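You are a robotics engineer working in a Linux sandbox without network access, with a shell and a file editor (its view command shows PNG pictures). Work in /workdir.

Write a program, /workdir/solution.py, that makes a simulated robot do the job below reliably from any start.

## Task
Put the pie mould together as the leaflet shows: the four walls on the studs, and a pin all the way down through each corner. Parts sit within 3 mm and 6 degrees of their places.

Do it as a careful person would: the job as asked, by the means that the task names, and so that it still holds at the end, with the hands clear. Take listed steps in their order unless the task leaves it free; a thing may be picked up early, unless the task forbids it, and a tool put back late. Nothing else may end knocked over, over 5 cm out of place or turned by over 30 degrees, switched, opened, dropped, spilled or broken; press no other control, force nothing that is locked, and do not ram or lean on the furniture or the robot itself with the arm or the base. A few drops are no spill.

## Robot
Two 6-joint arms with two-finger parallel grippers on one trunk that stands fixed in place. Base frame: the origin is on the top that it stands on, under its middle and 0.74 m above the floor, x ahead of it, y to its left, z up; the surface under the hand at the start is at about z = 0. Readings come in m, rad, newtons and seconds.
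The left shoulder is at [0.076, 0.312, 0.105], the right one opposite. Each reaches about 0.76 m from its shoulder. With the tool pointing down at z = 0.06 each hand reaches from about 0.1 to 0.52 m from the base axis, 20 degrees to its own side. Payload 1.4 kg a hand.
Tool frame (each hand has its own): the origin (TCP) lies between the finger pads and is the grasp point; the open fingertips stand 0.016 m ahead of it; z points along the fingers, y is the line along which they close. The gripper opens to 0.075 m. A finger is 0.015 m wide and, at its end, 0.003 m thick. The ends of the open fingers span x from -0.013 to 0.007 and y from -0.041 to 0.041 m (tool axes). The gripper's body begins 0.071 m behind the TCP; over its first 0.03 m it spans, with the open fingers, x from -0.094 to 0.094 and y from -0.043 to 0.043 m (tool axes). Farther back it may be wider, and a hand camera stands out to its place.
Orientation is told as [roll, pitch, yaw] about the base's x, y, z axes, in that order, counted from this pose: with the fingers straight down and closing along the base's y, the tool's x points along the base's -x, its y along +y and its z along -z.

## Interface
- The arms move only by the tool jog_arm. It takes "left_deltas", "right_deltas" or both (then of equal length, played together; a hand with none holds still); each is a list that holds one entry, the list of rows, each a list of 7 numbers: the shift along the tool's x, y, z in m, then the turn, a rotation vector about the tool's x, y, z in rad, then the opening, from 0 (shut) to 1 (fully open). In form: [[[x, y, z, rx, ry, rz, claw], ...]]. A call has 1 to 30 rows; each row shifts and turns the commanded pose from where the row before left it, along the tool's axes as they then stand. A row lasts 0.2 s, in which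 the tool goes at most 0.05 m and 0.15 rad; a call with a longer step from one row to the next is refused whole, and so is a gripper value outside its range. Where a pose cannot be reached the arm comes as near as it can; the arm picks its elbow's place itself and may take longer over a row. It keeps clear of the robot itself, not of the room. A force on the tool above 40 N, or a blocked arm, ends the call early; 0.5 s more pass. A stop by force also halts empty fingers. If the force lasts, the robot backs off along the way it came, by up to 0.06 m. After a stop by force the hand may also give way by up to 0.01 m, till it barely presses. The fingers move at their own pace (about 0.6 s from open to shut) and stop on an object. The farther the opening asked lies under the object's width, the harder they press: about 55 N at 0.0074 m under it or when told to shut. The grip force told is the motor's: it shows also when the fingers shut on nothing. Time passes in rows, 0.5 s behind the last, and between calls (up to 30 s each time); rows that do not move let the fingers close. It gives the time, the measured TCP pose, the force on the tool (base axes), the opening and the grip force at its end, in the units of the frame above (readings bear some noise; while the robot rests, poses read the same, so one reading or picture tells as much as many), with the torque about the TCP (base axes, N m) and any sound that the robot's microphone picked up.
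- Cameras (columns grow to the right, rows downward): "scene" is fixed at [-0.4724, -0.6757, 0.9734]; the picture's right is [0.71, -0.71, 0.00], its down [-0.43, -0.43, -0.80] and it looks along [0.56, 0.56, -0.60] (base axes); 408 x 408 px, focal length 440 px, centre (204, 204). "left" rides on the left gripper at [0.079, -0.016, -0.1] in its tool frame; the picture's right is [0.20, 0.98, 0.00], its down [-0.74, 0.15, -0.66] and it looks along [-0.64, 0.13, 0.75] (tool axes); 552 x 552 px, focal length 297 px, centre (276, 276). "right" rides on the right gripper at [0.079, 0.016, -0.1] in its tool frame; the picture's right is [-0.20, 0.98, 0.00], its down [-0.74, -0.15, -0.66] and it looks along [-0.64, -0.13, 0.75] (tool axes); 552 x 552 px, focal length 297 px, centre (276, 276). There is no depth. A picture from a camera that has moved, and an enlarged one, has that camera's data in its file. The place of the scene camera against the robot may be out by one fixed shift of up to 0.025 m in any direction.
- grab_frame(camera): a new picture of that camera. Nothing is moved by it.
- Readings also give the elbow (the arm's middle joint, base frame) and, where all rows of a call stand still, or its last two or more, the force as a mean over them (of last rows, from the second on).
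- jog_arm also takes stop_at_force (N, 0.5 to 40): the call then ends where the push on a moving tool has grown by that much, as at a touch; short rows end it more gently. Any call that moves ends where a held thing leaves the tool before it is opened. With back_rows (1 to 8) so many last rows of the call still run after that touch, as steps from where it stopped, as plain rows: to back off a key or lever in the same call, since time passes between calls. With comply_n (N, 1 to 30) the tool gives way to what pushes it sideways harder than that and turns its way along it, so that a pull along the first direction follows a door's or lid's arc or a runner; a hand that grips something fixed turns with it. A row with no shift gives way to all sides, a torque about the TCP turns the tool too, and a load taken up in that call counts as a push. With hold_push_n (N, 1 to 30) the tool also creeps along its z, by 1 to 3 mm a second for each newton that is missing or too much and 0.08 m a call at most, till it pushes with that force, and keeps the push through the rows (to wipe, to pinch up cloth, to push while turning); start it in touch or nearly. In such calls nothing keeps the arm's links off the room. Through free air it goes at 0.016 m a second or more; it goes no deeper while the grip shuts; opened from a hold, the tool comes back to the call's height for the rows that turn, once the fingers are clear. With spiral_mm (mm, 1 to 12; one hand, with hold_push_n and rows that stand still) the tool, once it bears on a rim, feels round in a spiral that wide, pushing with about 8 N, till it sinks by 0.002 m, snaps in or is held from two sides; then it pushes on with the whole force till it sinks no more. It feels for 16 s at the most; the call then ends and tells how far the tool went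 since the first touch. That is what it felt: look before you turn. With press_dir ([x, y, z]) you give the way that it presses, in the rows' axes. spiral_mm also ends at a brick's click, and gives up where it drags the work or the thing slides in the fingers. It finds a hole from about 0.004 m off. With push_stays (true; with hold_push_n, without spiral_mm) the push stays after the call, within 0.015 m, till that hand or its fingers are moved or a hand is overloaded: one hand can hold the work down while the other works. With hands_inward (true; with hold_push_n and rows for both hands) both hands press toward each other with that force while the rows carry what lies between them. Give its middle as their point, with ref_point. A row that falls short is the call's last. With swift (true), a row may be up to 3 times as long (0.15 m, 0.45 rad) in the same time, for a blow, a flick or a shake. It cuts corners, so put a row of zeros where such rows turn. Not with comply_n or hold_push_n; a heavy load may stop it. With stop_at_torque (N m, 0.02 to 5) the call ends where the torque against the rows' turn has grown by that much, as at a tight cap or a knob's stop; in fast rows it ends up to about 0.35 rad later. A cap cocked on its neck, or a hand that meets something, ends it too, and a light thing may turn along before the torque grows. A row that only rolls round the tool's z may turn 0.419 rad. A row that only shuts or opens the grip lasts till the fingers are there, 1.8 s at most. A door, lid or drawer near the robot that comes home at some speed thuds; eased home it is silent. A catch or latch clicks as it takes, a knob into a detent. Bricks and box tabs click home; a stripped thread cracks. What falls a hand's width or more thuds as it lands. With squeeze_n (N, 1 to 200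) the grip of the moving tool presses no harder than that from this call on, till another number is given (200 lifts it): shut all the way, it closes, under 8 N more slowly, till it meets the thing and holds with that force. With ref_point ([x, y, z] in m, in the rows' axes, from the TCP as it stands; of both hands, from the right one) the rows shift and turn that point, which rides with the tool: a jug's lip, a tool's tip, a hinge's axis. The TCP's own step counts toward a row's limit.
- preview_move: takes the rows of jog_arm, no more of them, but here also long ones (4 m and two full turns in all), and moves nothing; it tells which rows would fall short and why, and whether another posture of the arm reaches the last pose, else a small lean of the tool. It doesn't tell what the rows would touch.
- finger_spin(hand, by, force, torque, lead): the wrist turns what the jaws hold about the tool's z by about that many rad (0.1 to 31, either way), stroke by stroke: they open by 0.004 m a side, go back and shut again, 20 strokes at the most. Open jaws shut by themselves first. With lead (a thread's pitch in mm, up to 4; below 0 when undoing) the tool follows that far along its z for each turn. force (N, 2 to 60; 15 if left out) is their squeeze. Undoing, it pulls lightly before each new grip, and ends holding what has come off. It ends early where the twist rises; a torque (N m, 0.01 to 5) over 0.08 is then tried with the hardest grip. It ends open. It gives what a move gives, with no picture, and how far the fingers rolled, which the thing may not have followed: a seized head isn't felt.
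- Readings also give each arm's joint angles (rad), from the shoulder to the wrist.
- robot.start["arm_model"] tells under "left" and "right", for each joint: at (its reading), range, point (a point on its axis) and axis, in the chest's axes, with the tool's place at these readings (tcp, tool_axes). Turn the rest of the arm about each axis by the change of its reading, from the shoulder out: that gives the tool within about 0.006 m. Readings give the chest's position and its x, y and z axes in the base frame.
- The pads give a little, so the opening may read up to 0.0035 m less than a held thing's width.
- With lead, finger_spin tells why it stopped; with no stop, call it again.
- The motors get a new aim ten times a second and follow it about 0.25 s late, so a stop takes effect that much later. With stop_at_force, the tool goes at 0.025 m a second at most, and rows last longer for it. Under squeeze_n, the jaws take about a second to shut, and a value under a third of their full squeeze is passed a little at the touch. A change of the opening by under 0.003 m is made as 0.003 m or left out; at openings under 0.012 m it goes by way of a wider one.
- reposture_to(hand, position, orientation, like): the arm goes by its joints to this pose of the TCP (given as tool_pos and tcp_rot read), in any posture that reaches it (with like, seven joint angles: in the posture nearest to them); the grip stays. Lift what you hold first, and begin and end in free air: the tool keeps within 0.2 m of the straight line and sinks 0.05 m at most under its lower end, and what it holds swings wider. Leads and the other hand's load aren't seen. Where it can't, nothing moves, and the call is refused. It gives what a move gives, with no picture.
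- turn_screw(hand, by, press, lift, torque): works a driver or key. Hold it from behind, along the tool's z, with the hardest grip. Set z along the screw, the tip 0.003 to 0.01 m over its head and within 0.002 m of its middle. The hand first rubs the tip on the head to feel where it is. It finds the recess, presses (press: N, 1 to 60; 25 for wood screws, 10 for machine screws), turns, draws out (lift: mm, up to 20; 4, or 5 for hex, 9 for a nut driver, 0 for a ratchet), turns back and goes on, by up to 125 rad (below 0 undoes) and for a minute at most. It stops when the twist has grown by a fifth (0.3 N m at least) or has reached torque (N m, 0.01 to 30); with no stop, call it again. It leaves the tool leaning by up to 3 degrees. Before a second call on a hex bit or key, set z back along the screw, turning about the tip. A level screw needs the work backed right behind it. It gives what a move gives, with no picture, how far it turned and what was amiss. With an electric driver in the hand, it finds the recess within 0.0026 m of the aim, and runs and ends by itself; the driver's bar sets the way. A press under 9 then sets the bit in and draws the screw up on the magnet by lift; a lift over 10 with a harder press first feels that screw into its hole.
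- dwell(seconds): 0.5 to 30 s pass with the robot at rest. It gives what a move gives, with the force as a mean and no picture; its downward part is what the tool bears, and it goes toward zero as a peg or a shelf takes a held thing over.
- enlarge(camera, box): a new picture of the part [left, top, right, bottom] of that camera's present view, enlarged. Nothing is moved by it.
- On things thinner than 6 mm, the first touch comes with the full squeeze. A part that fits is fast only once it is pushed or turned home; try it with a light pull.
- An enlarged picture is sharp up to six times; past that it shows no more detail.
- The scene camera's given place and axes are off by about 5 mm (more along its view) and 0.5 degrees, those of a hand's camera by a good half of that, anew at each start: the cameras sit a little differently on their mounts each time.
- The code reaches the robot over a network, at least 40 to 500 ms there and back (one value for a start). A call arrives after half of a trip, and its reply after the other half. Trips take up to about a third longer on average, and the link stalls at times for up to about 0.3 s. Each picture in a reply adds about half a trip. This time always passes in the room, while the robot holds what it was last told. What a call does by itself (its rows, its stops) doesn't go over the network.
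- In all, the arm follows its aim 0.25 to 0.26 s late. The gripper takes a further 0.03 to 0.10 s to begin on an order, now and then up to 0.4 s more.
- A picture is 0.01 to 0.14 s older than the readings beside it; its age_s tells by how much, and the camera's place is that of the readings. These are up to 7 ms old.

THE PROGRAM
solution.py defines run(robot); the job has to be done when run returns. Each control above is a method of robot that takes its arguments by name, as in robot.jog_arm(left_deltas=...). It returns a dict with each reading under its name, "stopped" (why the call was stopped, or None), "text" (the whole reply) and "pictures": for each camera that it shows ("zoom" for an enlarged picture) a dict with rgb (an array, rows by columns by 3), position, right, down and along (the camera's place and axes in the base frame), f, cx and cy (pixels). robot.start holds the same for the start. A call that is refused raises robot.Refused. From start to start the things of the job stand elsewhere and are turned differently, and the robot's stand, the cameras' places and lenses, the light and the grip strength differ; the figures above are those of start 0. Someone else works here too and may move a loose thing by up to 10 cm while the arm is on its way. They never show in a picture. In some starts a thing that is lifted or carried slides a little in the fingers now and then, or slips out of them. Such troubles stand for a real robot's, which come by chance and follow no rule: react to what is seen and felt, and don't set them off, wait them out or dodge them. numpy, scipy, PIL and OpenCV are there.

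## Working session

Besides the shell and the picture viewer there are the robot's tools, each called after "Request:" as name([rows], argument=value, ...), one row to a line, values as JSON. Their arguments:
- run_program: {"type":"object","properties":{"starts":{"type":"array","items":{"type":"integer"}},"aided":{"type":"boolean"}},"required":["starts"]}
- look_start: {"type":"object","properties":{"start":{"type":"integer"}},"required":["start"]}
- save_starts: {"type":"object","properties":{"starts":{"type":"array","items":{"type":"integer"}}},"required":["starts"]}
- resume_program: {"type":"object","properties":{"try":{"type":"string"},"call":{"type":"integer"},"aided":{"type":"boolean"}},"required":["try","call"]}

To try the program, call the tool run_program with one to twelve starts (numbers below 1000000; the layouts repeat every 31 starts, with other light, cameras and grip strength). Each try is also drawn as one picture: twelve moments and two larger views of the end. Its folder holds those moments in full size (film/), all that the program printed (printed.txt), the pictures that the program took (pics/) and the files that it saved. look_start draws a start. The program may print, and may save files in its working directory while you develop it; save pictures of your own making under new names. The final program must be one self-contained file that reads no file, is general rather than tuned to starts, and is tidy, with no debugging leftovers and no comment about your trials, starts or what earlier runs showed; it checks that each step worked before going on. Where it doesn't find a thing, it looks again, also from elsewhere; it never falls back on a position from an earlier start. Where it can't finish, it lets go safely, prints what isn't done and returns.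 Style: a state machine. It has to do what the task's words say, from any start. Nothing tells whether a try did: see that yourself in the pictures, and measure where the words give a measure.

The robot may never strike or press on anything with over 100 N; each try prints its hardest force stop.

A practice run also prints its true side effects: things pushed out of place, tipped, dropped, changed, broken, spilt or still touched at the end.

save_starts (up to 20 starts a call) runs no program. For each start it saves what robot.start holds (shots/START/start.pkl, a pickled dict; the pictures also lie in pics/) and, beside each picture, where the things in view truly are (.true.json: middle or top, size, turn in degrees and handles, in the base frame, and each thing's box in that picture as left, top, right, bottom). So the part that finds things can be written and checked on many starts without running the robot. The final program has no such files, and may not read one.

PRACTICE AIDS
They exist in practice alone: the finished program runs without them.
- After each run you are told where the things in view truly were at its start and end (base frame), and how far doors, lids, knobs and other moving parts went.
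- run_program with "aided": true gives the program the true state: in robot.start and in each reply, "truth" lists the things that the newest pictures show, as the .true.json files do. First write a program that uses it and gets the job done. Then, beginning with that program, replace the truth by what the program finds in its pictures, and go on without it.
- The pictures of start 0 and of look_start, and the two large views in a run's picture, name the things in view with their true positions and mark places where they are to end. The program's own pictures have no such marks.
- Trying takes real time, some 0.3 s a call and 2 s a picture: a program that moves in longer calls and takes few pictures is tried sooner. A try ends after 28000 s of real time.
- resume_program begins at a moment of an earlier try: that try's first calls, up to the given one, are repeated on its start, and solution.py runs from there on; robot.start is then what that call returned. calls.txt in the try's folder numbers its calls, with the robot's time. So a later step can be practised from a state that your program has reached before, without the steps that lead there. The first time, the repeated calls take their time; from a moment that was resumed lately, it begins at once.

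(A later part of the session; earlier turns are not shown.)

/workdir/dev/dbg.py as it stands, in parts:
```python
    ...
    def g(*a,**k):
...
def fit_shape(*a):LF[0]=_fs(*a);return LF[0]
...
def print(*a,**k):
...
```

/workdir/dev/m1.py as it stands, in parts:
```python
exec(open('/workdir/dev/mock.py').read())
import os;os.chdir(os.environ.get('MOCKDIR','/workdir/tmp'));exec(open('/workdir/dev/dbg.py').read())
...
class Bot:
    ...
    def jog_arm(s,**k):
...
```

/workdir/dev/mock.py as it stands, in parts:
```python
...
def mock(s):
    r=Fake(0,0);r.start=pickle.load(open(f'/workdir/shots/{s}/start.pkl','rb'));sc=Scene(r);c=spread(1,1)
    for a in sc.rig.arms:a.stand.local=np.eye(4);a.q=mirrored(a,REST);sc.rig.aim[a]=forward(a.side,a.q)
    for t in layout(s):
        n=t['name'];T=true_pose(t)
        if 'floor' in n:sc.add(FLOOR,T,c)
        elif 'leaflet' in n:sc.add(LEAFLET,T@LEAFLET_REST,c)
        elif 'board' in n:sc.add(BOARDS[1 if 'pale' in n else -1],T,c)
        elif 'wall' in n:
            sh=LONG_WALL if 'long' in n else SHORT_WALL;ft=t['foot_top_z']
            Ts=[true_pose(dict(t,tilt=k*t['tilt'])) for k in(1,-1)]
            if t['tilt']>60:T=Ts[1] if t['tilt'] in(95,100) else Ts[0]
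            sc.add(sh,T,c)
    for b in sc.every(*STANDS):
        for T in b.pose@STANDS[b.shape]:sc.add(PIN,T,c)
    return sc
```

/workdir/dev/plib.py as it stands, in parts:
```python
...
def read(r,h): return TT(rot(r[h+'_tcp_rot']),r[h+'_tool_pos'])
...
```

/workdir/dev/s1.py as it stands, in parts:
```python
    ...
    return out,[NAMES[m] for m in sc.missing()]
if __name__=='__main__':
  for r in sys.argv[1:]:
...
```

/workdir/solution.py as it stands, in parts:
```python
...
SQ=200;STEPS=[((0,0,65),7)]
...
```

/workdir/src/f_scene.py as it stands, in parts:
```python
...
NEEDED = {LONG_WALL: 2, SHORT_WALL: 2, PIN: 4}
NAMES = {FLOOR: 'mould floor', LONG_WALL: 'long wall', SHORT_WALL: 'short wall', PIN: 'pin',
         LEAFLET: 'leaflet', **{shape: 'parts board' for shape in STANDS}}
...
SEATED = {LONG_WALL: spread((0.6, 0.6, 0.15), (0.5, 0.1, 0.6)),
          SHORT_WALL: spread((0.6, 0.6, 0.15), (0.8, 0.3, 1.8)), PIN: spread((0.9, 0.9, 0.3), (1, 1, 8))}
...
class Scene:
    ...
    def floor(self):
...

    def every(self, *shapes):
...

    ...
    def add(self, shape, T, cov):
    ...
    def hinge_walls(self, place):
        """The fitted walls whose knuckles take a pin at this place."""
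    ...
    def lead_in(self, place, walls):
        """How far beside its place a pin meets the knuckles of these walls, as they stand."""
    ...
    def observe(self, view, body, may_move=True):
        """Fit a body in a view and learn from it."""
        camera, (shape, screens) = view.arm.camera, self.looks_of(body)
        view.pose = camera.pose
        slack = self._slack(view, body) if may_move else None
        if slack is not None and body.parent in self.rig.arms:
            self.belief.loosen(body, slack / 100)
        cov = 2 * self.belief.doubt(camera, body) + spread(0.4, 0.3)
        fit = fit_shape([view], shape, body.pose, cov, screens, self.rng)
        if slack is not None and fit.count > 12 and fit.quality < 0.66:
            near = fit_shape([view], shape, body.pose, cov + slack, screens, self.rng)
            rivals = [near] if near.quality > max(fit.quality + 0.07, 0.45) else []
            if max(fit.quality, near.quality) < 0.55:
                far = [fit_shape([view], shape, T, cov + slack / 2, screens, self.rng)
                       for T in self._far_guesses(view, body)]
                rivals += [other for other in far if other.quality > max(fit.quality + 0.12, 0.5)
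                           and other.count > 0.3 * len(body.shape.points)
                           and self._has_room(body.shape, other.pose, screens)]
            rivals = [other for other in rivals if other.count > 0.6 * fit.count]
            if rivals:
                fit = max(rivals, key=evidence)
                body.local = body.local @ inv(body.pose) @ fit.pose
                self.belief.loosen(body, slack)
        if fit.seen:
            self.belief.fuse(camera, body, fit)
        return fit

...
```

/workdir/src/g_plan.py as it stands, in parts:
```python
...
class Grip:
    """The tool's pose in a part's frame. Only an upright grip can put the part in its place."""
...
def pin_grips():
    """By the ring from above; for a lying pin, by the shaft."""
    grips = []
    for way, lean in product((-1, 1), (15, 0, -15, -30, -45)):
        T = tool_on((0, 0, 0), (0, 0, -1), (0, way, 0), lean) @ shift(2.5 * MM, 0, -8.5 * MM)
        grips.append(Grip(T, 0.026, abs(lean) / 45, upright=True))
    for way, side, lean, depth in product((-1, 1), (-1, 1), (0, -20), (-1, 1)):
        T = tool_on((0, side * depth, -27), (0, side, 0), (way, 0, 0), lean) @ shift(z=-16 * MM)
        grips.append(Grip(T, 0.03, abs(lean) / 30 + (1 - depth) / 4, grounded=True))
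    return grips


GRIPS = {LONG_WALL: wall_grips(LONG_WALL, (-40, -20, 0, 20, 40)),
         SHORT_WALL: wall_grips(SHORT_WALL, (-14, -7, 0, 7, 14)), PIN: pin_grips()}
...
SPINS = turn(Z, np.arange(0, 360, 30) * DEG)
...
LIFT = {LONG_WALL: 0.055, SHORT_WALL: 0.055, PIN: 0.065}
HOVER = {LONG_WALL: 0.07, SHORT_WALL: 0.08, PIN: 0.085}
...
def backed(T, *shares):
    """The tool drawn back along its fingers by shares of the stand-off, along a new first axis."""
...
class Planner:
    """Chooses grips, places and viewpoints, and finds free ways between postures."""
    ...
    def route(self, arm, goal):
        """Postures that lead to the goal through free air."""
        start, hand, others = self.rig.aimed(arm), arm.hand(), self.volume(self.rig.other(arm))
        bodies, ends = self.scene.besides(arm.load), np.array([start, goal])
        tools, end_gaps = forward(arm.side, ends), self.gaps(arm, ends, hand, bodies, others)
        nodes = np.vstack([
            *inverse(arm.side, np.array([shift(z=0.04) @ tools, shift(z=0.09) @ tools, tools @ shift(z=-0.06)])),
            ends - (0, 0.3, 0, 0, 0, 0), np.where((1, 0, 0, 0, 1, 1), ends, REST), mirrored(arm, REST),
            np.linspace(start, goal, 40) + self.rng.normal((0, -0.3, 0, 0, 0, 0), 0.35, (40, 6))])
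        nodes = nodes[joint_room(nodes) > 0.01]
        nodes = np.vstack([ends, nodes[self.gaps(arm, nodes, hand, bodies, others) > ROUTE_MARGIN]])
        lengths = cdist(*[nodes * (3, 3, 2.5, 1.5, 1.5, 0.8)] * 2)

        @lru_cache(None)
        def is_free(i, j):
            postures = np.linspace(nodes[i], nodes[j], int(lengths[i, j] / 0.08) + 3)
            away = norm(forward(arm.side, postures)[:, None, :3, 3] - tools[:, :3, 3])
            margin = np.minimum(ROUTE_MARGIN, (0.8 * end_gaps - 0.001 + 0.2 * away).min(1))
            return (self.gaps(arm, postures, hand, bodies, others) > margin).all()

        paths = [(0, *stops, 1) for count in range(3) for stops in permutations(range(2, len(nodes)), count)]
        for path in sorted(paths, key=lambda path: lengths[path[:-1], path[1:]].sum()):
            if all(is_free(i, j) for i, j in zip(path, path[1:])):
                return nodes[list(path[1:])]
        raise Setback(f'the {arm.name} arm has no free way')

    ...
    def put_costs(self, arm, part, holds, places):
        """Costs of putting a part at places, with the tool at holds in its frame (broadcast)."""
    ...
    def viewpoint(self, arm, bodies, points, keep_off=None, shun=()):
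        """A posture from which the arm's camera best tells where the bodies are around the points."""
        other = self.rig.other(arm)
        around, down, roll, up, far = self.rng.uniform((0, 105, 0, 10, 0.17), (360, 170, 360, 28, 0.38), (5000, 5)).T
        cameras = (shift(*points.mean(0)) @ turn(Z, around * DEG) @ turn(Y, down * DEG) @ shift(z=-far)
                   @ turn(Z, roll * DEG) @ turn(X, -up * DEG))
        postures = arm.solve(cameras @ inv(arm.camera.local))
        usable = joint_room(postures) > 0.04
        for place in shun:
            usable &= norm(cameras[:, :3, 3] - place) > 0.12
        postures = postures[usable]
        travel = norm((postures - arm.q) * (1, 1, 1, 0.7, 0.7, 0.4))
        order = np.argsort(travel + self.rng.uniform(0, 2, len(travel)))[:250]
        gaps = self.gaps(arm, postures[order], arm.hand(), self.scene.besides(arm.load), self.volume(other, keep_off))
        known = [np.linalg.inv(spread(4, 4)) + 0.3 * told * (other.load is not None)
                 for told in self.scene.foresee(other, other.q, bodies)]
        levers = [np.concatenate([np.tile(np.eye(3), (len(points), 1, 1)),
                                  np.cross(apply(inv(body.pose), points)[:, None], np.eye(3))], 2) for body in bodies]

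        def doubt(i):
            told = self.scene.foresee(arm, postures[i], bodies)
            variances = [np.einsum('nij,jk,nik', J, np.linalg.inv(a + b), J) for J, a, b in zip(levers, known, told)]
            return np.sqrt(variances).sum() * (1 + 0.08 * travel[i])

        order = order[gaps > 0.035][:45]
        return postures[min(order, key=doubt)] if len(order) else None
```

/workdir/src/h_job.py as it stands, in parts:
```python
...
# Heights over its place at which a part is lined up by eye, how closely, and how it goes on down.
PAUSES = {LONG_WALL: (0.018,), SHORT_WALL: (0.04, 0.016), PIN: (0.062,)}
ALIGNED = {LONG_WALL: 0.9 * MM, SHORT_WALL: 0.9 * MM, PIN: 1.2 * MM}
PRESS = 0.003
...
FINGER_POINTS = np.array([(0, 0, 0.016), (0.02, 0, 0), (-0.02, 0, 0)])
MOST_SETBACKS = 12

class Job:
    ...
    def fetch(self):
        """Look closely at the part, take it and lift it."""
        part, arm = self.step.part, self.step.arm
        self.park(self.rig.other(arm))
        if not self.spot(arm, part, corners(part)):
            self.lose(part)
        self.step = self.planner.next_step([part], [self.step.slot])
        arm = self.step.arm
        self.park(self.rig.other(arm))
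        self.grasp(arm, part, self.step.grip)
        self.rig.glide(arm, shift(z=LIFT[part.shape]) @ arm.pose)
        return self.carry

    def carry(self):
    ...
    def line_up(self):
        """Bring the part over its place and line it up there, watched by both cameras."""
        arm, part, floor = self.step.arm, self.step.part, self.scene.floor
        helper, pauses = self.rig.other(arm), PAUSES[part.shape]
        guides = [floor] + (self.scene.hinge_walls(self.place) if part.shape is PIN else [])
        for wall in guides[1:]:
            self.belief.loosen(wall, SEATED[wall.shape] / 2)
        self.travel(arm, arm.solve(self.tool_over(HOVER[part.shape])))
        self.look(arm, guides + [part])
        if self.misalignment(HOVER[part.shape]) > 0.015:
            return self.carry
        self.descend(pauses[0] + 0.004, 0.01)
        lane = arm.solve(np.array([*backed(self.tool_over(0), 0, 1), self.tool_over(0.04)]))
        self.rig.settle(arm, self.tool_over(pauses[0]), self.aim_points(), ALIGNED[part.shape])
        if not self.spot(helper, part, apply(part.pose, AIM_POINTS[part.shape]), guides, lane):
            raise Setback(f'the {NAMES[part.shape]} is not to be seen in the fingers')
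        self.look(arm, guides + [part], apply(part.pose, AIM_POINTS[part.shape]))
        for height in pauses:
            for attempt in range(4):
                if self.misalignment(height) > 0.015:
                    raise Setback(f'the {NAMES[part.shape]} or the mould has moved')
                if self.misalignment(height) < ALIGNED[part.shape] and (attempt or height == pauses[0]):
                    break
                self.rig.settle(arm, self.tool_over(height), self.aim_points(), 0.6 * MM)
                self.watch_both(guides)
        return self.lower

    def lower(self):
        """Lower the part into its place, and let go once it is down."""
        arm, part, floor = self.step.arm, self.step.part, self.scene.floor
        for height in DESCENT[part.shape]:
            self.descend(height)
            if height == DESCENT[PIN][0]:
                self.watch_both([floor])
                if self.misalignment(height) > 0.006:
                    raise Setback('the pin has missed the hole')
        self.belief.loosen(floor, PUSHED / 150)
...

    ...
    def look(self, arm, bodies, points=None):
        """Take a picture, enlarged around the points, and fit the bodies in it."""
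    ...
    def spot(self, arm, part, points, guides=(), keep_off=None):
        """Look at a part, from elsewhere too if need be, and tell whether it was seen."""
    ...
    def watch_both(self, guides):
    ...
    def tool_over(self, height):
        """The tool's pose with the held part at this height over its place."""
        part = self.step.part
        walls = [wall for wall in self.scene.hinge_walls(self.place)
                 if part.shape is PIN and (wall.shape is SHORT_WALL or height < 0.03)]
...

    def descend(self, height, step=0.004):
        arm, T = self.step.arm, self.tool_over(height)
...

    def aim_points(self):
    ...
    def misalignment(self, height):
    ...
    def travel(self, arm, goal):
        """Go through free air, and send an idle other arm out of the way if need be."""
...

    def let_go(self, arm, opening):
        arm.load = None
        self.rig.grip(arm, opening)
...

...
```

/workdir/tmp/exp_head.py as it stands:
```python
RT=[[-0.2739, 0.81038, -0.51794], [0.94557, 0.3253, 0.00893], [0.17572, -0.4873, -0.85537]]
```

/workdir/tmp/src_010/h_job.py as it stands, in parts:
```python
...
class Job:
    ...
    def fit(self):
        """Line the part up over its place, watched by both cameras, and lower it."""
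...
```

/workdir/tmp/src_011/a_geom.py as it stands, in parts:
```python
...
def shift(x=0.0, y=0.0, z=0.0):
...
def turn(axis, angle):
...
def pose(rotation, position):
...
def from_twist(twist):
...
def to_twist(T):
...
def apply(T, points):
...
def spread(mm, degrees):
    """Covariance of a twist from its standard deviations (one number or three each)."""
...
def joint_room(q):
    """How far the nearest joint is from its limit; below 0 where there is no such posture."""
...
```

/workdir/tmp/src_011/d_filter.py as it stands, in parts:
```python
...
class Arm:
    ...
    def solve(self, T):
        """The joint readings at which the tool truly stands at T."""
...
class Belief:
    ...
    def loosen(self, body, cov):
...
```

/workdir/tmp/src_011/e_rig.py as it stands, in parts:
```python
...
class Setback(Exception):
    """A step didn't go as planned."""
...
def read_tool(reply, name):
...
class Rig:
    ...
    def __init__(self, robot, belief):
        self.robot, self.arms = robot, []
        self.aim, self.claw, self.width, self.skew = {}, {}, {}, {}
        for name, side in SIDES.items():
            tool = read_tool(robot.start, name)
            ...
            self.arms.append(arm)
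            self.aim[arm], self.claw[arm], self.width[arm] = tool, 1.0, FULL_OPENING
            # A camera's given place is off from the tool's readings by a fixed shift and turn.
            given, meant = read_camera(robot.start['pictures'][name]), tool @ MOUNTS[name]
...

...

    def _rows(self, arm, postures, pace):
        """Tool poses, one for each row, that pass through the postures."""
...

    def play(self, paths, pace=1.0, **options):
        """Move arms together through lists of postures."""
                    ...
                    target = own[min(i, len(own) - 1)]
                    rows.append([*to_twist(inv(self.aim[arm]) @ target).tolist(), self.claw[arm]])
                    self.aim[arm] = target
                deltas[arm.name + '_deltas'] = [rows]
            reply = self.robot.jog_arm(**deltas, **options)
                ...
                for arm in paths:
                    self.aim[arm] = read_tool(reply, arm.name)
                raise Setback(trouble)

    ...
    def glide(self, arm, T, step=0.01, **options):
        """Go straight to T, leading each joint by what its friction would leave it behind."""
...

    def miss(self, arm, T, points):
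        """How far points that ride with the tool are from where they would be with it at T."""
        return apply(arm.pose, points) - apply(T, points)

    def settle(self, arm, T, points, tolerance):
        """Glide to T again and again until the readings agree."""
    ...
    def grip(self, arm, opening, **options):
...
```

Request:
resume_program(try="012_start34", call=270, aided=true)

```text
start 34: the program ran to its end; ended at 609 s after 76 calls; force stops 0; side effects: none; picture: runs/013_start34/film.png
truly, at the start (base frame, m): mould floor middle [0.398, -0.053, 0.009], turned 4.0 degrees; long mould wall middle [0.426, 0.281, 0.043], turned 72.0 degrees; short mould wall middle [0.304, 0.16, 0.043], turned -118.0 degrees; mould pin middle [0.278, 0.314, 0.051], turned -92.0 degrees; mould pin middle [0.24, 0.366, 0.051], turned -92.0 degrees; long mould wall middle [0.419, -0.332, 0.043], turned -75.0 degrees; short mould wall middle [0.456, -0.205, 0.043], turned 103.0 degrees; mould pin middle [0.34, -0.387, 0.051], turned -75.0 degrees; dark mould parts board middle [0.37, -0.344, 0.021], turned -75.0 degrees; pale mould parts board middle [0.316, 0.277, 0.021], turned -92.0 degrees; mould leaflet middle [0.6, 0.318, 0.133], turned -86.0 degrees
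truly, at the end (base frame, m): mould floor middle [0.398, -0.053, 0.009], turned 4.0 degrees; long mould wall middle [0.394, -0.008, 0.037], turned -176.0 degrees; mould pin middle [0.24, 0.366, 0.051], turned -92.0 degrees; long mould wall middle [0.401, -0.098, 0.037], turned 5.0 degrees; short mould wall middle [0.497, -0.045, 0.037], turned 94.0 degrees; mould pin middle [0.341, -0.39, 0.051], turned -75.0 degrees; mould pin middle [0.315, -0.449, 0.051], turned -71.0 degrees; dark mould parts board middle [0.37, -0.345, 0.021], turned -75.0 degrees; pale mould parts board middle [0.316, 0.277, 0.021], turned -92.0 degrees; press leaflet middle [0.135, -0.419, -0.179], turned 180.0 degrees; mould leaflet middle [0.6, 0.318, 0.133], turned -86.0 degrees
truly, parts that move: blue gift box right front ear turns from 90 (shut) to 0 (open) degrees: -0 at the start, -0 to -0 on the way, -0 at the end; blue gift box front wall turns from 90 (shut) to 0 (open) degrees: 0 at the start, 0 to 0 on the way, 0 at the end
pin[314, -446, 51]/2 board[370, -344, 21]/0
3 (0, 0) (0.0039, 5.9) 0.0039 5.4 None [ 1.4 -0.3 22.3] pin[316, -449, 73]/4 board[370, -345, 21]/0
3 (3, 0) (0.0039, 6.2) 0.0039 6.3 None [ 2.2  0.4 22.8] pin[316, -449, 74]/4 board[370, -345, 21]/0
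3 (0, 3) (0.0039, 6.0) 0.0037 5.4 None [ 1.3  1.9 23. ] pin[315, -449, 59]/5 board[370, -345, 21]/0
3 (-3, 0) (0.0038, 6.2) 0.0038 6.4 None [-2.9 -0.7 15.1] pin[314, -448, 66]/2 board[370, -345, 21]/0
3 (0, -3) (0.0039, 5.7) 0.0039 6.0 None [ 0.5 -2.  22.2] pin[315, -450, 73]/4 board[370, -345, 21]/0
8 (0, 0) (0.0038, 11.2) 0.0038 11.1 None [ 0.4  0.8 22.4] pin[315, -449, 73]/3 board[370, -345, 21]/0
8 (3, 0) (0.0038, 11.5) 0.0038 11.1 None [ 1.6 -0.3 22.7] pin[316, -449, 74]/4 board[370, -345, 21]/0
8 (0, 3) (0.0038, 11.4) 0.0038 10.8 None [ 0.3  0.9 22.5] pin[315, -448, 73]/3 board[370, -345, 21]/0
8 (-3, 0) (0.0038, 11.3) 0.0038 11.0 None [-1.4 -0.5 21.8] pin[314, -449, 73]/3 board[370, -345, 21]/0
8 (0, -3) (0.0038, 10.8) 0.0038 10.6 None [ 0.4 -2.1 22.2] pin[316, -450, 73]/4 board[370, -345, 21]/0
200 (0, 0) (0.0032, 53.1) 0.0032 53.1 None [ 1.3  0.1 21.3] pin[315, -449, 72]/4 board[370, -345, 21]/0
200 (3, 0) (0.0032, 53.0) 0.0032 52.8 None [ 2.3  0.1 22.6] pin[316, -449, 74]/4 board[370, -345, 21]/0
200 (0, 3) (0.0033, 53.0) 0.0033 53.4 None [ 0.9  0.7 21.6] pin[315, -448, 73]/3 board[370, -345, 21]/0
200 (-3, 0) (0.0032, 52.8) 0.0032 53.3 None [-0.9 -0.7 21.8] pin[314, -449, 73]/3 board[370, -345, 21]/0
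200 (0, -3) (0.0033, 53.0) 0.0033 53.1 None [ 0.4 -2.1 21.7] pin[316, -450, 73]/3 board[370, -345, 21]/0
```

```bash
cd /workdir && cat > tmp/exp_body.py <<'E'
import numpy as np
RT=np.array(RT)
def run(robot):
    def jog(d,n,claw,**k):
        return robot.jog_arm(right_deltas=[[[*(RT@np.array(d)/1000/n).tolist(),0,0,0,claw]]*n],**k)
    def tr():
        t=robot.grab_frame(camera='right')['truth']
        return ' '.join('%s%s/%s/%s'%(u['name'].split()[-1],[round(1000*c) for c in u['centre']],u.get('tilt'),u.get('yaw')) for u in t if ('dark' in u['name'] or 'pin' in u['name']) and u['centre'][1]<-.3 and (u['centre'][1]<-.42 or 'dark' in u['name']))
    print(tr())
    r=jog((0,0,0),2,0,squeeze_n=SQ);p=np.array(r['right_tool_pos']);print(tr())
    for d,n in STEPS:
        r=jog(d,n,0)
        print(r['right_grip_width'],r['right_gripper_force'],r['stopped'],((np.array(r['right_tool_pos'])-p)*1000).round(1),r['right_contact_force'],tr())
E
(cat tmp/exp_head.py; echo "SQ=200;STEPS=[((0,0,65),7)]"; cat tmp/exp_body.py) > solution.py
```

```text
(no output)
```

Request:
resume_program(try="012_start34", call=270, aided=true)

```text
start 34: the program ran to its end; ended at 517 s after 5 calls; force stops 0; side effects: mould pin3 is still touched; picture: runs/014_start34/film.png
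truly, at the start (base frame, m): mould floor middle [0.398, -0.053, 0.009], turned 4.0 degrees; long mould wall middle [0.426, 0.281, 0.043], turned 72.0 degrees; short mould wall middle [0.304, 0.16, 0.043], turned -118.0 degrees; mould pin middle [0.278, 0.314, 0.051], turned -92.0 degrees; mould pin middle [0.24, 0.366, 0.051], turned -92.0 degrees; long mould wall middle [0.419, -0.332, 0.043], turned -75.0 degrees; short mould wall middle [0.456, -0.205, 0.043], turned 103.0 degrees; mould pin middle [0.34, -0.387, 0.051], turned -75.0 degrees; dark mould parts board middle [0.37, -0.344, 0.021], turned -75.0 degrees; pale mould parts board middle [0.316, 0.277, 0.021], turned -92.0 degrees; mould leaflet middle [0.6, 0.318, 0.133], turned -86.0 degrees
truly, at the end (base frame, m): mould floor middle [0.398, -0.053, 0.009], turned 4.0 degrees; long mould wall middle [0.394, -0.008, 0.037], turned -176.0 degrees; mould pin middle [0.278, 0.314, 0.051], turned -92.0 degrees; mould pin middle [0.24, 0.366, 0.051], turned -92.0 degrees; long mould wall middle [0.401, -0.098, 0.037], turned 5.0 degrees; short mould wall middle [0.497, -0.045, 0.037], turned 94.0 degrees; mould pin middle [0.339, -0.388, 0.051], turned -75.0 degrees; mould pin middle [0.318, -0.449, 0.113], turned -71.0 degrees; dark mould parts board middle [0.37, -0.344, 0.021], turned -75.0 degrees; pale mould parts board middle [0.316, 0.277, 0.021], turned -92.0 degrees; press leaflet middle [0.135, -0.419, -0.179], turned 180.0 degrees; mould leaflet middle [0.6, 0.318, 0.133], turned -86.0 degrees
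pin[314, -446, 51]/2/-75.0 board[370, -344, 21]/0/-75.0
pin[315, -448, 52]/3/-71.0 board[370, -344, 21]/0/-75.0
0.0033 53.6 None [ 2.9 -0.9 60.8] [-1.5, 0.7, -1.6] pin[318, -449, 113]/3/-71.0 board[370, -344, 21]/0/-75.0
```

```bash
cd /workdir && cat > tmp/exp_body.py <<'E'
import numpy as np
RT=np.array(RT)
def run(robot):
    def rows(L,claw,**k):
        return robot.jog_arm(right_deltas=[[[*(RT@np.array(d[:3])/1000).tolist(),*(RT@np.radians([*d[3:5],0])).tolist(),claw] for d in L]],ref_point=(RT@[0,0,-.055]).tolist(),**k)
    def tr():
        t=robot.grab_frame(camera='right')['truth']
        return ' '.join('%s%s/%s'%(u['name'].split()[-1],[round(1000*c) for c in u['centre']],u.get('tilt')) for u in t if ('dark' in u['name'] or 'pin' in u['name']) and u['centre'][1]<-.3 and (u['centre'][1]<-.42 or 'dark' in u['name']))
    Z=(0,0,0,0,0)
    for mode in MODES:
      for a,b in ((1.5,0),(0,1.5),(-1.5,0),(0,-1.5),(3,0),(0,3)):
        r=rows([Z]*2,0,squeeze_n=3 if mode=='soft' else 200);r=rows([(0,0,0,a,b)],0);p=np.array(r['right_tool_pos']);q=np.array(r['right_tcp_rot'])
        if mode=='rock':
            P=np.array([(0,0,0,0,0)]+[(0,0,i+1,2*np.cos(i*np.pi/3),2*np.sin(i*np.pi/3)) for i in range(12)]+[(0,0,14,0,0),(0,0,20,0,0)])
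        else:P=np.array([(0,0,z,0,0) for z in(0,7,14,20)])
        r=rows(np.diff(P,axis=0),0)
        print(mode,a,b,r['stopped'],((np.array(r['right_tool_pos'])-p)*1000).round(1),np.degrees(np.array(r['right_tcp_rot'])-q).round(1),tr())
        rows([(0,0,-7,0,0),(0,0,-7,0,0),(0,0,-6,0,0),(0,0,0,-a,-b)],0);rows([Z]*2,.2)
E
(cat tmp/exp_head.py; echo "MODES=['firm','rock','soft']"; cat tmp/exp_body.py) > solution.py
```

```text
(no output)
```

Request:
resume_program(try="012_start34", call=270, aided=true)

```text
start 34: the program ran to its end; ended at 649 s after 108 calls; force stops 0; side effects: none; picture: runs/015_start34/film.png
truly, at the start (base frame, m): mould floor middle [0.398, -0.053, 0.009], turned 4.0 degrees; long mould wall middle [0.426, 0.281, 0.043], turned 72.0 degrees; short mould wall middle [0.304, 0.16, 0.043], turned -118.0 degrees; mould pin middle [0.278, 0.314, 0.051], turned -92.0 degrees; mould pin middle [0.24, 0.366, 0.051], turned -92.0 degrees; long mould wall middle [0.419, -0.332, 0.043], turned -75.0 degrees; short mould wall middle [0.456, -0.205, 0.043], turned 103.0 degrees; mould pin middle [0.34, -0.387, 0.051], turned -75.0 degrees; dark mould parts board middle [0.37, -0.344, 0.021], turned -75.0 degrees; pale mould parts board middle [0.316, 0.277, 0.021], turned -92.0 degrees; mould leaflet middle [0.6, 0.318, 0.133], turned -86.0 degrees
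truly, at the end (base frame, m): mould floor middle [0.398, -0.053, 0.009], turned 4.0 degrees; long mould wall middle [0.394, -0.008, 0.037], turned -176.0 degrees; mould pin middle [0.278, 0.314, 0.051], turned -92.0 degrees; mould pin middle [0.24, 0.366, 0.051], turned -92.0 degrees; long mould wall middle [0.401, -0.098, 0.037], turned 5.0 degrees; short mould wall middle [0.497, -0.045, 0.037], turned 94.0 degrees; mould pin middle [0.339, -0.395, 0.051], turned -75.0 degrees; mould pin middle [0.314, -0.454, 0.051], turned -70.0 degrees; dark mould parts board middle [0.368, -0.35, 0.021], turned -75.0 degrees; pale mould parts board middle [0.316, 0.277, 0.021], turned -92.0 degrees; press leaflet middle [0.135, -0.419, -0.179], turned 180.0 degrees; mould leaflet middle [0.6, 0.318, 0.133], turned -86.0 degrees
firm 1.5 0 None [-2.   0.5 10.5] [-1.1  1.2  0.6] pin[313, -448, 61]/5 board[368, -345, 27]/2
firm 0 1.5 None [ 1.1 -0.1 16.6] [-0.3  0.1  0.1] pin[313, -449, 67]/4 board[367, -345, 21]/0
firm -1.5 0 None [ 0.8  0.4 15.6] [-0.1 -0.1 -0.1] pin[313, -448, 67]/3 board[367, -345, 21]/0
firm 0 -1.5 None [ 0.7  0.3 16. ] [ 0.2  0.1 -0.1] pin[312, -449, 67]/3 board[367, -345, 21]/0
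firm 3 0 None [-0.7 -1.  11.5] [-1.   1.   0.3] pin[311, -451, 62]/5 board[366, -347, 28]/3
firm 0 3 None [ 3.1 -0.9 14.6] [-0.7  0.5  0.2] pin[313, -452, 66]/5 board[366, -348, 21]/0
rock 1.5 0 None [ 1.3 -0.5 17.9] [ 0.8  0.4 -0.3] pin[313, -453, 69]/4 board[367, -349, 21]/0
rock 0 1.5 None [ 1.6 -0.3 18. ] [-0.5  0.2  0.7] pin[315, -453, 69]/3 board[367, -349, 21]/0
rock -1.5 0 None [-0.1  0.  19.2] [ 0.7 -0.3 -0.2] pin[314, -453, 71]/2 board[367, -349, 21]/0
rock 0 -1.5 None [ 0.   0.2 19.1] [0.7 0.1 0. ] pin[313, -454, 71]/3 board[367, -349, 21]/0
rock 3 0 None [ 0.5  0.8 17.6] [0.3 1.3 0.2] pin[314, -455, 69]/4 board[367, -349, 21]/0
rock 0 3 None [ 1.6 -0.4 18.4] [-0.4  0.5  0.2] pin[316, -453, 69]/4 board[368, -350, 21]/0
soft 1.5 0 None [ 0.7 -0.4 17.2] [-0.3  0.3  0.2] pin[315, -453, 68]/3 board[368, -350, 21]/0
soft 0 1.5 None [ 1.1 -0.2 18. ] [-0.5  0.3  0.1] pin[315, -453, 69]/3 board[368, -350, 21]/0
soft -1.5 0 None [ 0.3  0.8 17. ] [-0.1  0.   0.2] pin[314, -453, 68]/3 board[368, -350, 21]/0
soft 0 -1.5 None [-0.3 -0.4 17.2] [ 0.2 -0.1 -0.1] pin[314, -454, 69]/3 board[368, -350, 21]/0
soft 3 0 None [ 0.6 -0.9 17.4] [-0.2  0.7  0.1] pin[315, -455, 68]/5 board[368, -350, 21]/0
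soft 0 3 None [ 2.1 -0.4 18.2] [-0.3  0.2  0.1] pin[316, -454, 69]/5 board[368, -350, 21]/0
```

```bash
cd /workdir && for f in runs/01[012]_*/log.txt; do awk '/grasp .* pin/{p=1} p&&/grip . 0 ->/{getline; print $5,$6,$7,$8,$9; p=0}' $f; done | tr -s ' ' | tr '\n' ';' ; python - <<'E'
def sub(f,a,b,n=1):
    s=open('src/'+f).read();assert s.count(a)>=1,(f,a);assert n==0 or s.count(a)==n,(f,a,s.count(a));open('src/'+f,'w').write(s.replace(a,b))
F='f_scene.py'
sub(F,'''        fit = fit_shape([view], shape, body.pose, cov, screens, self.rng)
        if slack''','''        fit = fit_shape([view], shape, body.pose, cov, screens, self.rng)
        # The less likely the pose that was found, the clearer its edges have to be.
        change = to_twist(inv(body.pose) @ fit.pose)
        fit.quality -= np.clip(0.01 * (change @ np.linalg.solve(cov, change) - 6), 0, 0.1)
        if slack''')
sub(F,'max(fit.quality + 0.07, 0.45)','max(fit.quality + 0.07, 0.49)')
E_='e_rig.py'
sub(E_,'''        self.aim, self.claw, self.width, self.skew = {}, {}, {}, {}
''','''        # An arm's aim is what it was told, less the trim that makes up for its sag.
        self.told, self.aim, self.claw, self.width, self.skew = {}, {}, {}, {}, {}
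''')
sub(E_,'''            self.aim[arm], self.claw[arm], self.width[arm] = tool, 1.0, FULL_OPENING
''','''            self.told[arm], self.aim[arm], self.claw[arm], self.width[arm] = tool, tool, 1.0, FULL_OPENING
''')
sub(E_,'''                    rows.append([*to_twist(inv(self.aim[arm]) @ target).tolist(), self.claw[arm]])
                    self.aim[arm] = target
''','''                    step = to_twist(inv(self.aim[arm]) @ target)
                    rows.append([*step.tolist(), self.claw[arm]])
                    self.aim[arm], self.told[arm] = target, self.told[arm] @ from_twist(step)
''')
sub(E_,'''                    self.aim[arm] = read_tool(reply, arm.name)
''','''                    self.aim[arm] = self.told[arm] = read_tool(reply, arm.name)
''')
sub(E_,'''    def _rows(self''','''    def drop_trim(self, arm):
        self.aim[arm] = self.told[arm]

    def _rows(self''')
sub(E_,'''    def miss(self, arm, T, points):
''','''    def rock(self, arm, pivot, rise):
        """Raise the tool while it wobbles about a point."""
        phase, pivot = np.linspace(0, 4 * np.pi, 13), shift(*pivot)
        wobble = turn(X, 2 * DEG * np.cos(phase)) @ turn(Y, 2 * DEG * np.sin(phase))
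        postures = arm.solve(shift(z=rise * phase / phase[-1]) @ pivot @ wobble @ inv(pivot) @ arm.pose)
        self.play({arm: np.clip(postures[np.isfinite(postures).all(1)], JOINT_LOW + 0.02, JOINT_HIGH - 0.02)})

    def miss(self, arm, T, points):
''')
G='g_plan.py'
sub(G,'nodes = nodes[joint_room(nodes) > 0.01]','nodes = nodes[joint_room(nodes) > 0.03]')
sub(G,'grips.append(Grip(T, 0.026, abs(lean) / 45, upright=True))','grips.append(Grip(T, 0.026, abs(lean) / 45 + 0.5 * (lean > 0), upright=True))')
H='h_job.py'
sub(H,'''        self.rig.glide(arm, shift(z=LIFT[part.shape]) @ arm.pose)
        return self.carry
''','''        lifted = shift(z=LIFT[part.shape]) @ arm.pose
        if part.shape is PIN and self.step.grip.upright:
            self.ease_out(arm, part)
        self.rig.glide(arm, lifted)
        return self.carry
''')
sub(H,'''    def let_go(self, arm, opening):
''','''    def ease_out(self, arm, pin):
        """Rock a pin as it rises; wedged in its hole, it would lift the board and weigh the arm down."""
        low, high = arm.pose, shift(z=0.022) @ arm.pose
        for attempt in range(3):
            if attempt:
                self.rig.glide(arm, low)
            self.rig.rock(arm, (pin.pose @ shift(z=-0.052))[:3, 3], 0.012)
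            self.rig.glide(arm, high)
            if self.rig.miss(arm, high, FINGER_POINTS)[:, Z].mean() > -0.004:
                break

    def let_go(self, arm, opening):
''')
sub(H,'''        other = self.rig.other(arm)
        may_yield''','''        self.rig.drop_trim(arm)
        other = self.rig.other(arm)
        may_yield''')
sub(H,'''PAUSES = {LONG_WALL: (0.018,), SHORT_WALL: (0.04, 0.016), PIN: (0.062,)}
''','''PAUSES = {LONG_WALL: (0.018, 0.018), SHORT_WALL: (0.034, 0.016), PIN: (0.062, 0.062)}
''')
s=open('src/'+H).read();a=s.index('        arm, part, floor = self.step.arm, self.step.part, self.scene.floor\n        helper, pauses');b=s.index('    def lower')
s=s[:a]+'''        arm, part, floor = self.step.arm, self.step.part, self.scene.floor
        helper, (first, last) = self.rig.other(arm), PAUSES[part.shape]
        guides = [floor] + (self.scene.hinge_walls(self.place) if part.shape is PIN else [])
        for wall in guides[1:]:
            self.belief.loosen(wall, SEATED[wall.shape] / 2)
        self.travel(arm, arm.solve(self.tool_over(HOVER[part.shape])))
        self.look(arm, guides + [part])
        if self.misalignment(HOVER[part.shape]) > 0.015:
            return self.carry
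        self.descend(first + 0.004, 0.01)
        lane = arm.solve(np.array([*backed(self.tool_over(0), 0, 1), self.tool_over(0.04)]))
        self.rig.settle(arm, self.tool_over(first), self.aim_points(), ALIGNED[part.shape])
        if not self.spot(helper, part, apply(part.pose, AIM_POINTS[part.shape]), guides, lane):
            raise Setback(f'the {NAMES[part.shape]} is not to be seen in the fingers')
        self.look(arm, guides + [part], apply(part.pose, AIM_POINTS[part.shape]))
        for _ in range(5):
            if self.misalignment(last) > 0.015:
                raise Setback(f'the {NAMES[part.shape]} or the mould has moved')
            if self.misalignment(last) < ALIGNED[part.shape]:
                break
            self.rig.settle(arm, self.tool_over(last), self.aim_points(), 0.6 * MM)
            self.watch_both(guides)
        return self.lower

'''+s[b:]
a=s.index('        part = self.step.part\n        walls = [wall');b=s.index('    def descend')
s=s[:a]+'''        shape, aside = self.step.part.shape, (0, 0)
        if shape is SHORT_WALL and height > 0.03:
            aside = 0.006 * self.place[:2, Y]  # clear of the long walls' ends
        if shape is PIN:
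            walls = [wall for wall in self.scene.hinge_walls(self.place) if wall.shape is SHORT_WALL or height < 0.03]
            aside = self.scene.lead_in(self.place, walls)
        return self.scene.floor.pose @ shift(*aside, height) @ self.place @ inv(self.step.part.local)

'''+s[b:]
open('src/'+H,'w').write(s)
sub(H,'MOST_SETBACKS = 12','MOST_SETBACKS = 15')
E
./mk.sh
sed -i 's/sc.rig.aim\[a\]=forward(a.side,a.q)/sc.rig.aim[a]=sc.rig.told[a]=forward(a.side,a.q)/' dev/mock.py
cat > dev/f2.py <<'E'
exec(open('/workdir/dev/mock.py').read())
def assembled(n):
    sc=mock(n)
    for b in sc.every(*NEEDED):sc.bodies.remove(b)
    for sh in NEEDED:
        for k,S in enumerate(SLOTS[sh]):b=sc.add(sh,S,spread(1,1));b.parent=sc.floor;b.slot=k
    return sc
if __name__=='__main__':
  for n in map(int,sys.argv[1:]):
    sc=assembled(n);P=Planner(sc);out=[]
    H=np.array([g.pose for g in GRIPS[PIN] if g.upright])
    for pin in sc.every(PIN):
        s=''
        for arm in sc.rig.arms:
            c=P.put_costs(arm,pin,H[:,None],pin.pose@SPINS[:6]).min(0)
            s+=''.join('#' if x<1.5 else '+' if x<9 else '.' for x in c)+' '
        out.append(s)
    print(n,' | '.join(out))
E
python dev/f2.py $(seq 0 30)
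```

```text
[ 0. 0.5 -0.3] 0.2deg;[ 0. -0. -0.] 0.2deg;[-0.9 0.2 -1.3] 0.2deg F;[ 0.2 0.9 -0.2] 0.3deg;[-0.7 -0.6 -0.1] 0.3deg F;[0.3 0.8 1.2] 0.2deg F;[-0.5 0.4 0. ] 0.3deg;[ 0.5 0.4 -0.1] 0.1deg;[-0.5 -1.2 -0.7] 0.2deg F;[1.1 0.7 0.8] 0.2deg F;[ 0.4 -1.3 1. ];[-0.3 1.2 -0.1] 0.2deg F;[ 1. -0.2 0.7] 0.1deg;[-0.4 0.4 -0.6] 0.1deg F;[-0.1 0.2 0.6] 0.1deg F;[ 0. -0.1 -0.1] 0.1deg;[-16.6 3.6 -13.5] 5.7deg F;[ 0.9 0.1 -1. ];[ 1.7 0.1 -1.4] 0.1deg;[0.1 0.5 0.5] 0.2deg F;[-0.4 0.2 -0.7] 0.2deg F;[ 0.8 -0. -0.4] 0.2deg;[ 0.1 -0.5 -0.2] 0.5deg;[-0. -0.5 0.4] 0.4deg F;[ 1.3 -0.1 -0.8] 0.0deg;0 .##### ####.#  | +##### ####.+  | #.+### ###..#  | #.+### ###... 
1 +##### ###..#  | .+#### ###.+#  | ####.. ####..  | ####+. ###+## 
2 ##..## .###+.  | #+.### #####.  | ##+### .+####  | #++### .####+ 
3 #.#### ####+#  | #.#### ####++  | ....## ###..#  | #..### ###... 
4 ###.## .#####  | ##..## +#####  | ##++## #..+##  | ...### #+..+# 
5 +####. ###.##  | #####. ####+#  | .+#### ##...#  | ###### ###..+ 
6 #++### .####.  | #+.### ..###.  | #+.### .###..  | ##++## ...... 
7 #+#### ##+..+  | +.#### ##...#  | +####+ ####.#  | .####+ ###++# 
8 ####.# #.####  | ##+.## #.####  | ####++ #..###  | ###+.+ #+..+# 
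9 #+#### ####+.  | #++### .####.  | #+.### ###...  | ##.### ...... 
10 #.#### #####+  | #+#### #####.  | #...## ####.#  | ##.### ####.. 
11 ##..## ####+.  | #...## ####+.  | ##.### .####+  | #+.### #####+ 
12 #..### ####.+  | ....## ####.#  | #.###+ #####+  | ..###+ ####++ 
13 +.#### ###..#  | ..#### ##+.##  | .####+ ####+#  | .####. ###+## 
14 ###.+# ##+..#  | ####+# ##.###  | #...+# #+.###  | ###..+ #+#### 
15 #+#### +####.  | ##+### .+###.  | #+.### ####..  | ##.+## .###.. 
16 ####.+ ##..##  | #####+ #..###  | ##++.# ##+###  | ####.+ #.#### 
17 ##.+## ......  | ##.### .++...  | #+.### .###..  | #+#### +###+. 
18 .####. ####+#  | +###.. ####++  | ..#### ###.+#  | #+#### ###+.+ 
19 #+.### ####..  | #.+### ####.#  | ++#### ..###.  | ++###. .####+ 
20 #...## ####.+  | ...... ###+.#  | #.+### #####+  | #.#### ####+# 
21 #++### ####+.  | ##.### #####.  | #...## ###...  | ##..## .++... 
22 ##.### ......  | #..### ......  | #+#### ####..  | #.#### ####.+ 
23 ###+## ......  | ##.### .+#...  | #+.+.. ..##..  | #++### .####. 
24 ####.# #.####  | ##+.## #+####  | ####++ #...##  | ###+++ ##...# 
25 ####.. #..###  | ####.. #+.###  | .####+ ......  | #####+ #...++ 
26 .###.. .###++  | .#+#.. ...###  | #.+### ####+#  | #.#### ####+. 
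27 #...## ####..  | .....# ####.#  | #++### #####.  | #.+### #####+ 
28 ###.+# #...##  | ####+# #..###  | ###.## #+####  | ###.+# ..#### 
29 .####+ ####+#  | .##### ####.#  | ..+### ###..#  | #.#### ###..+ 
30 ..##.. ..+++#  | ..###. +..###  | #..### #####+  | ##.### #####. 
```

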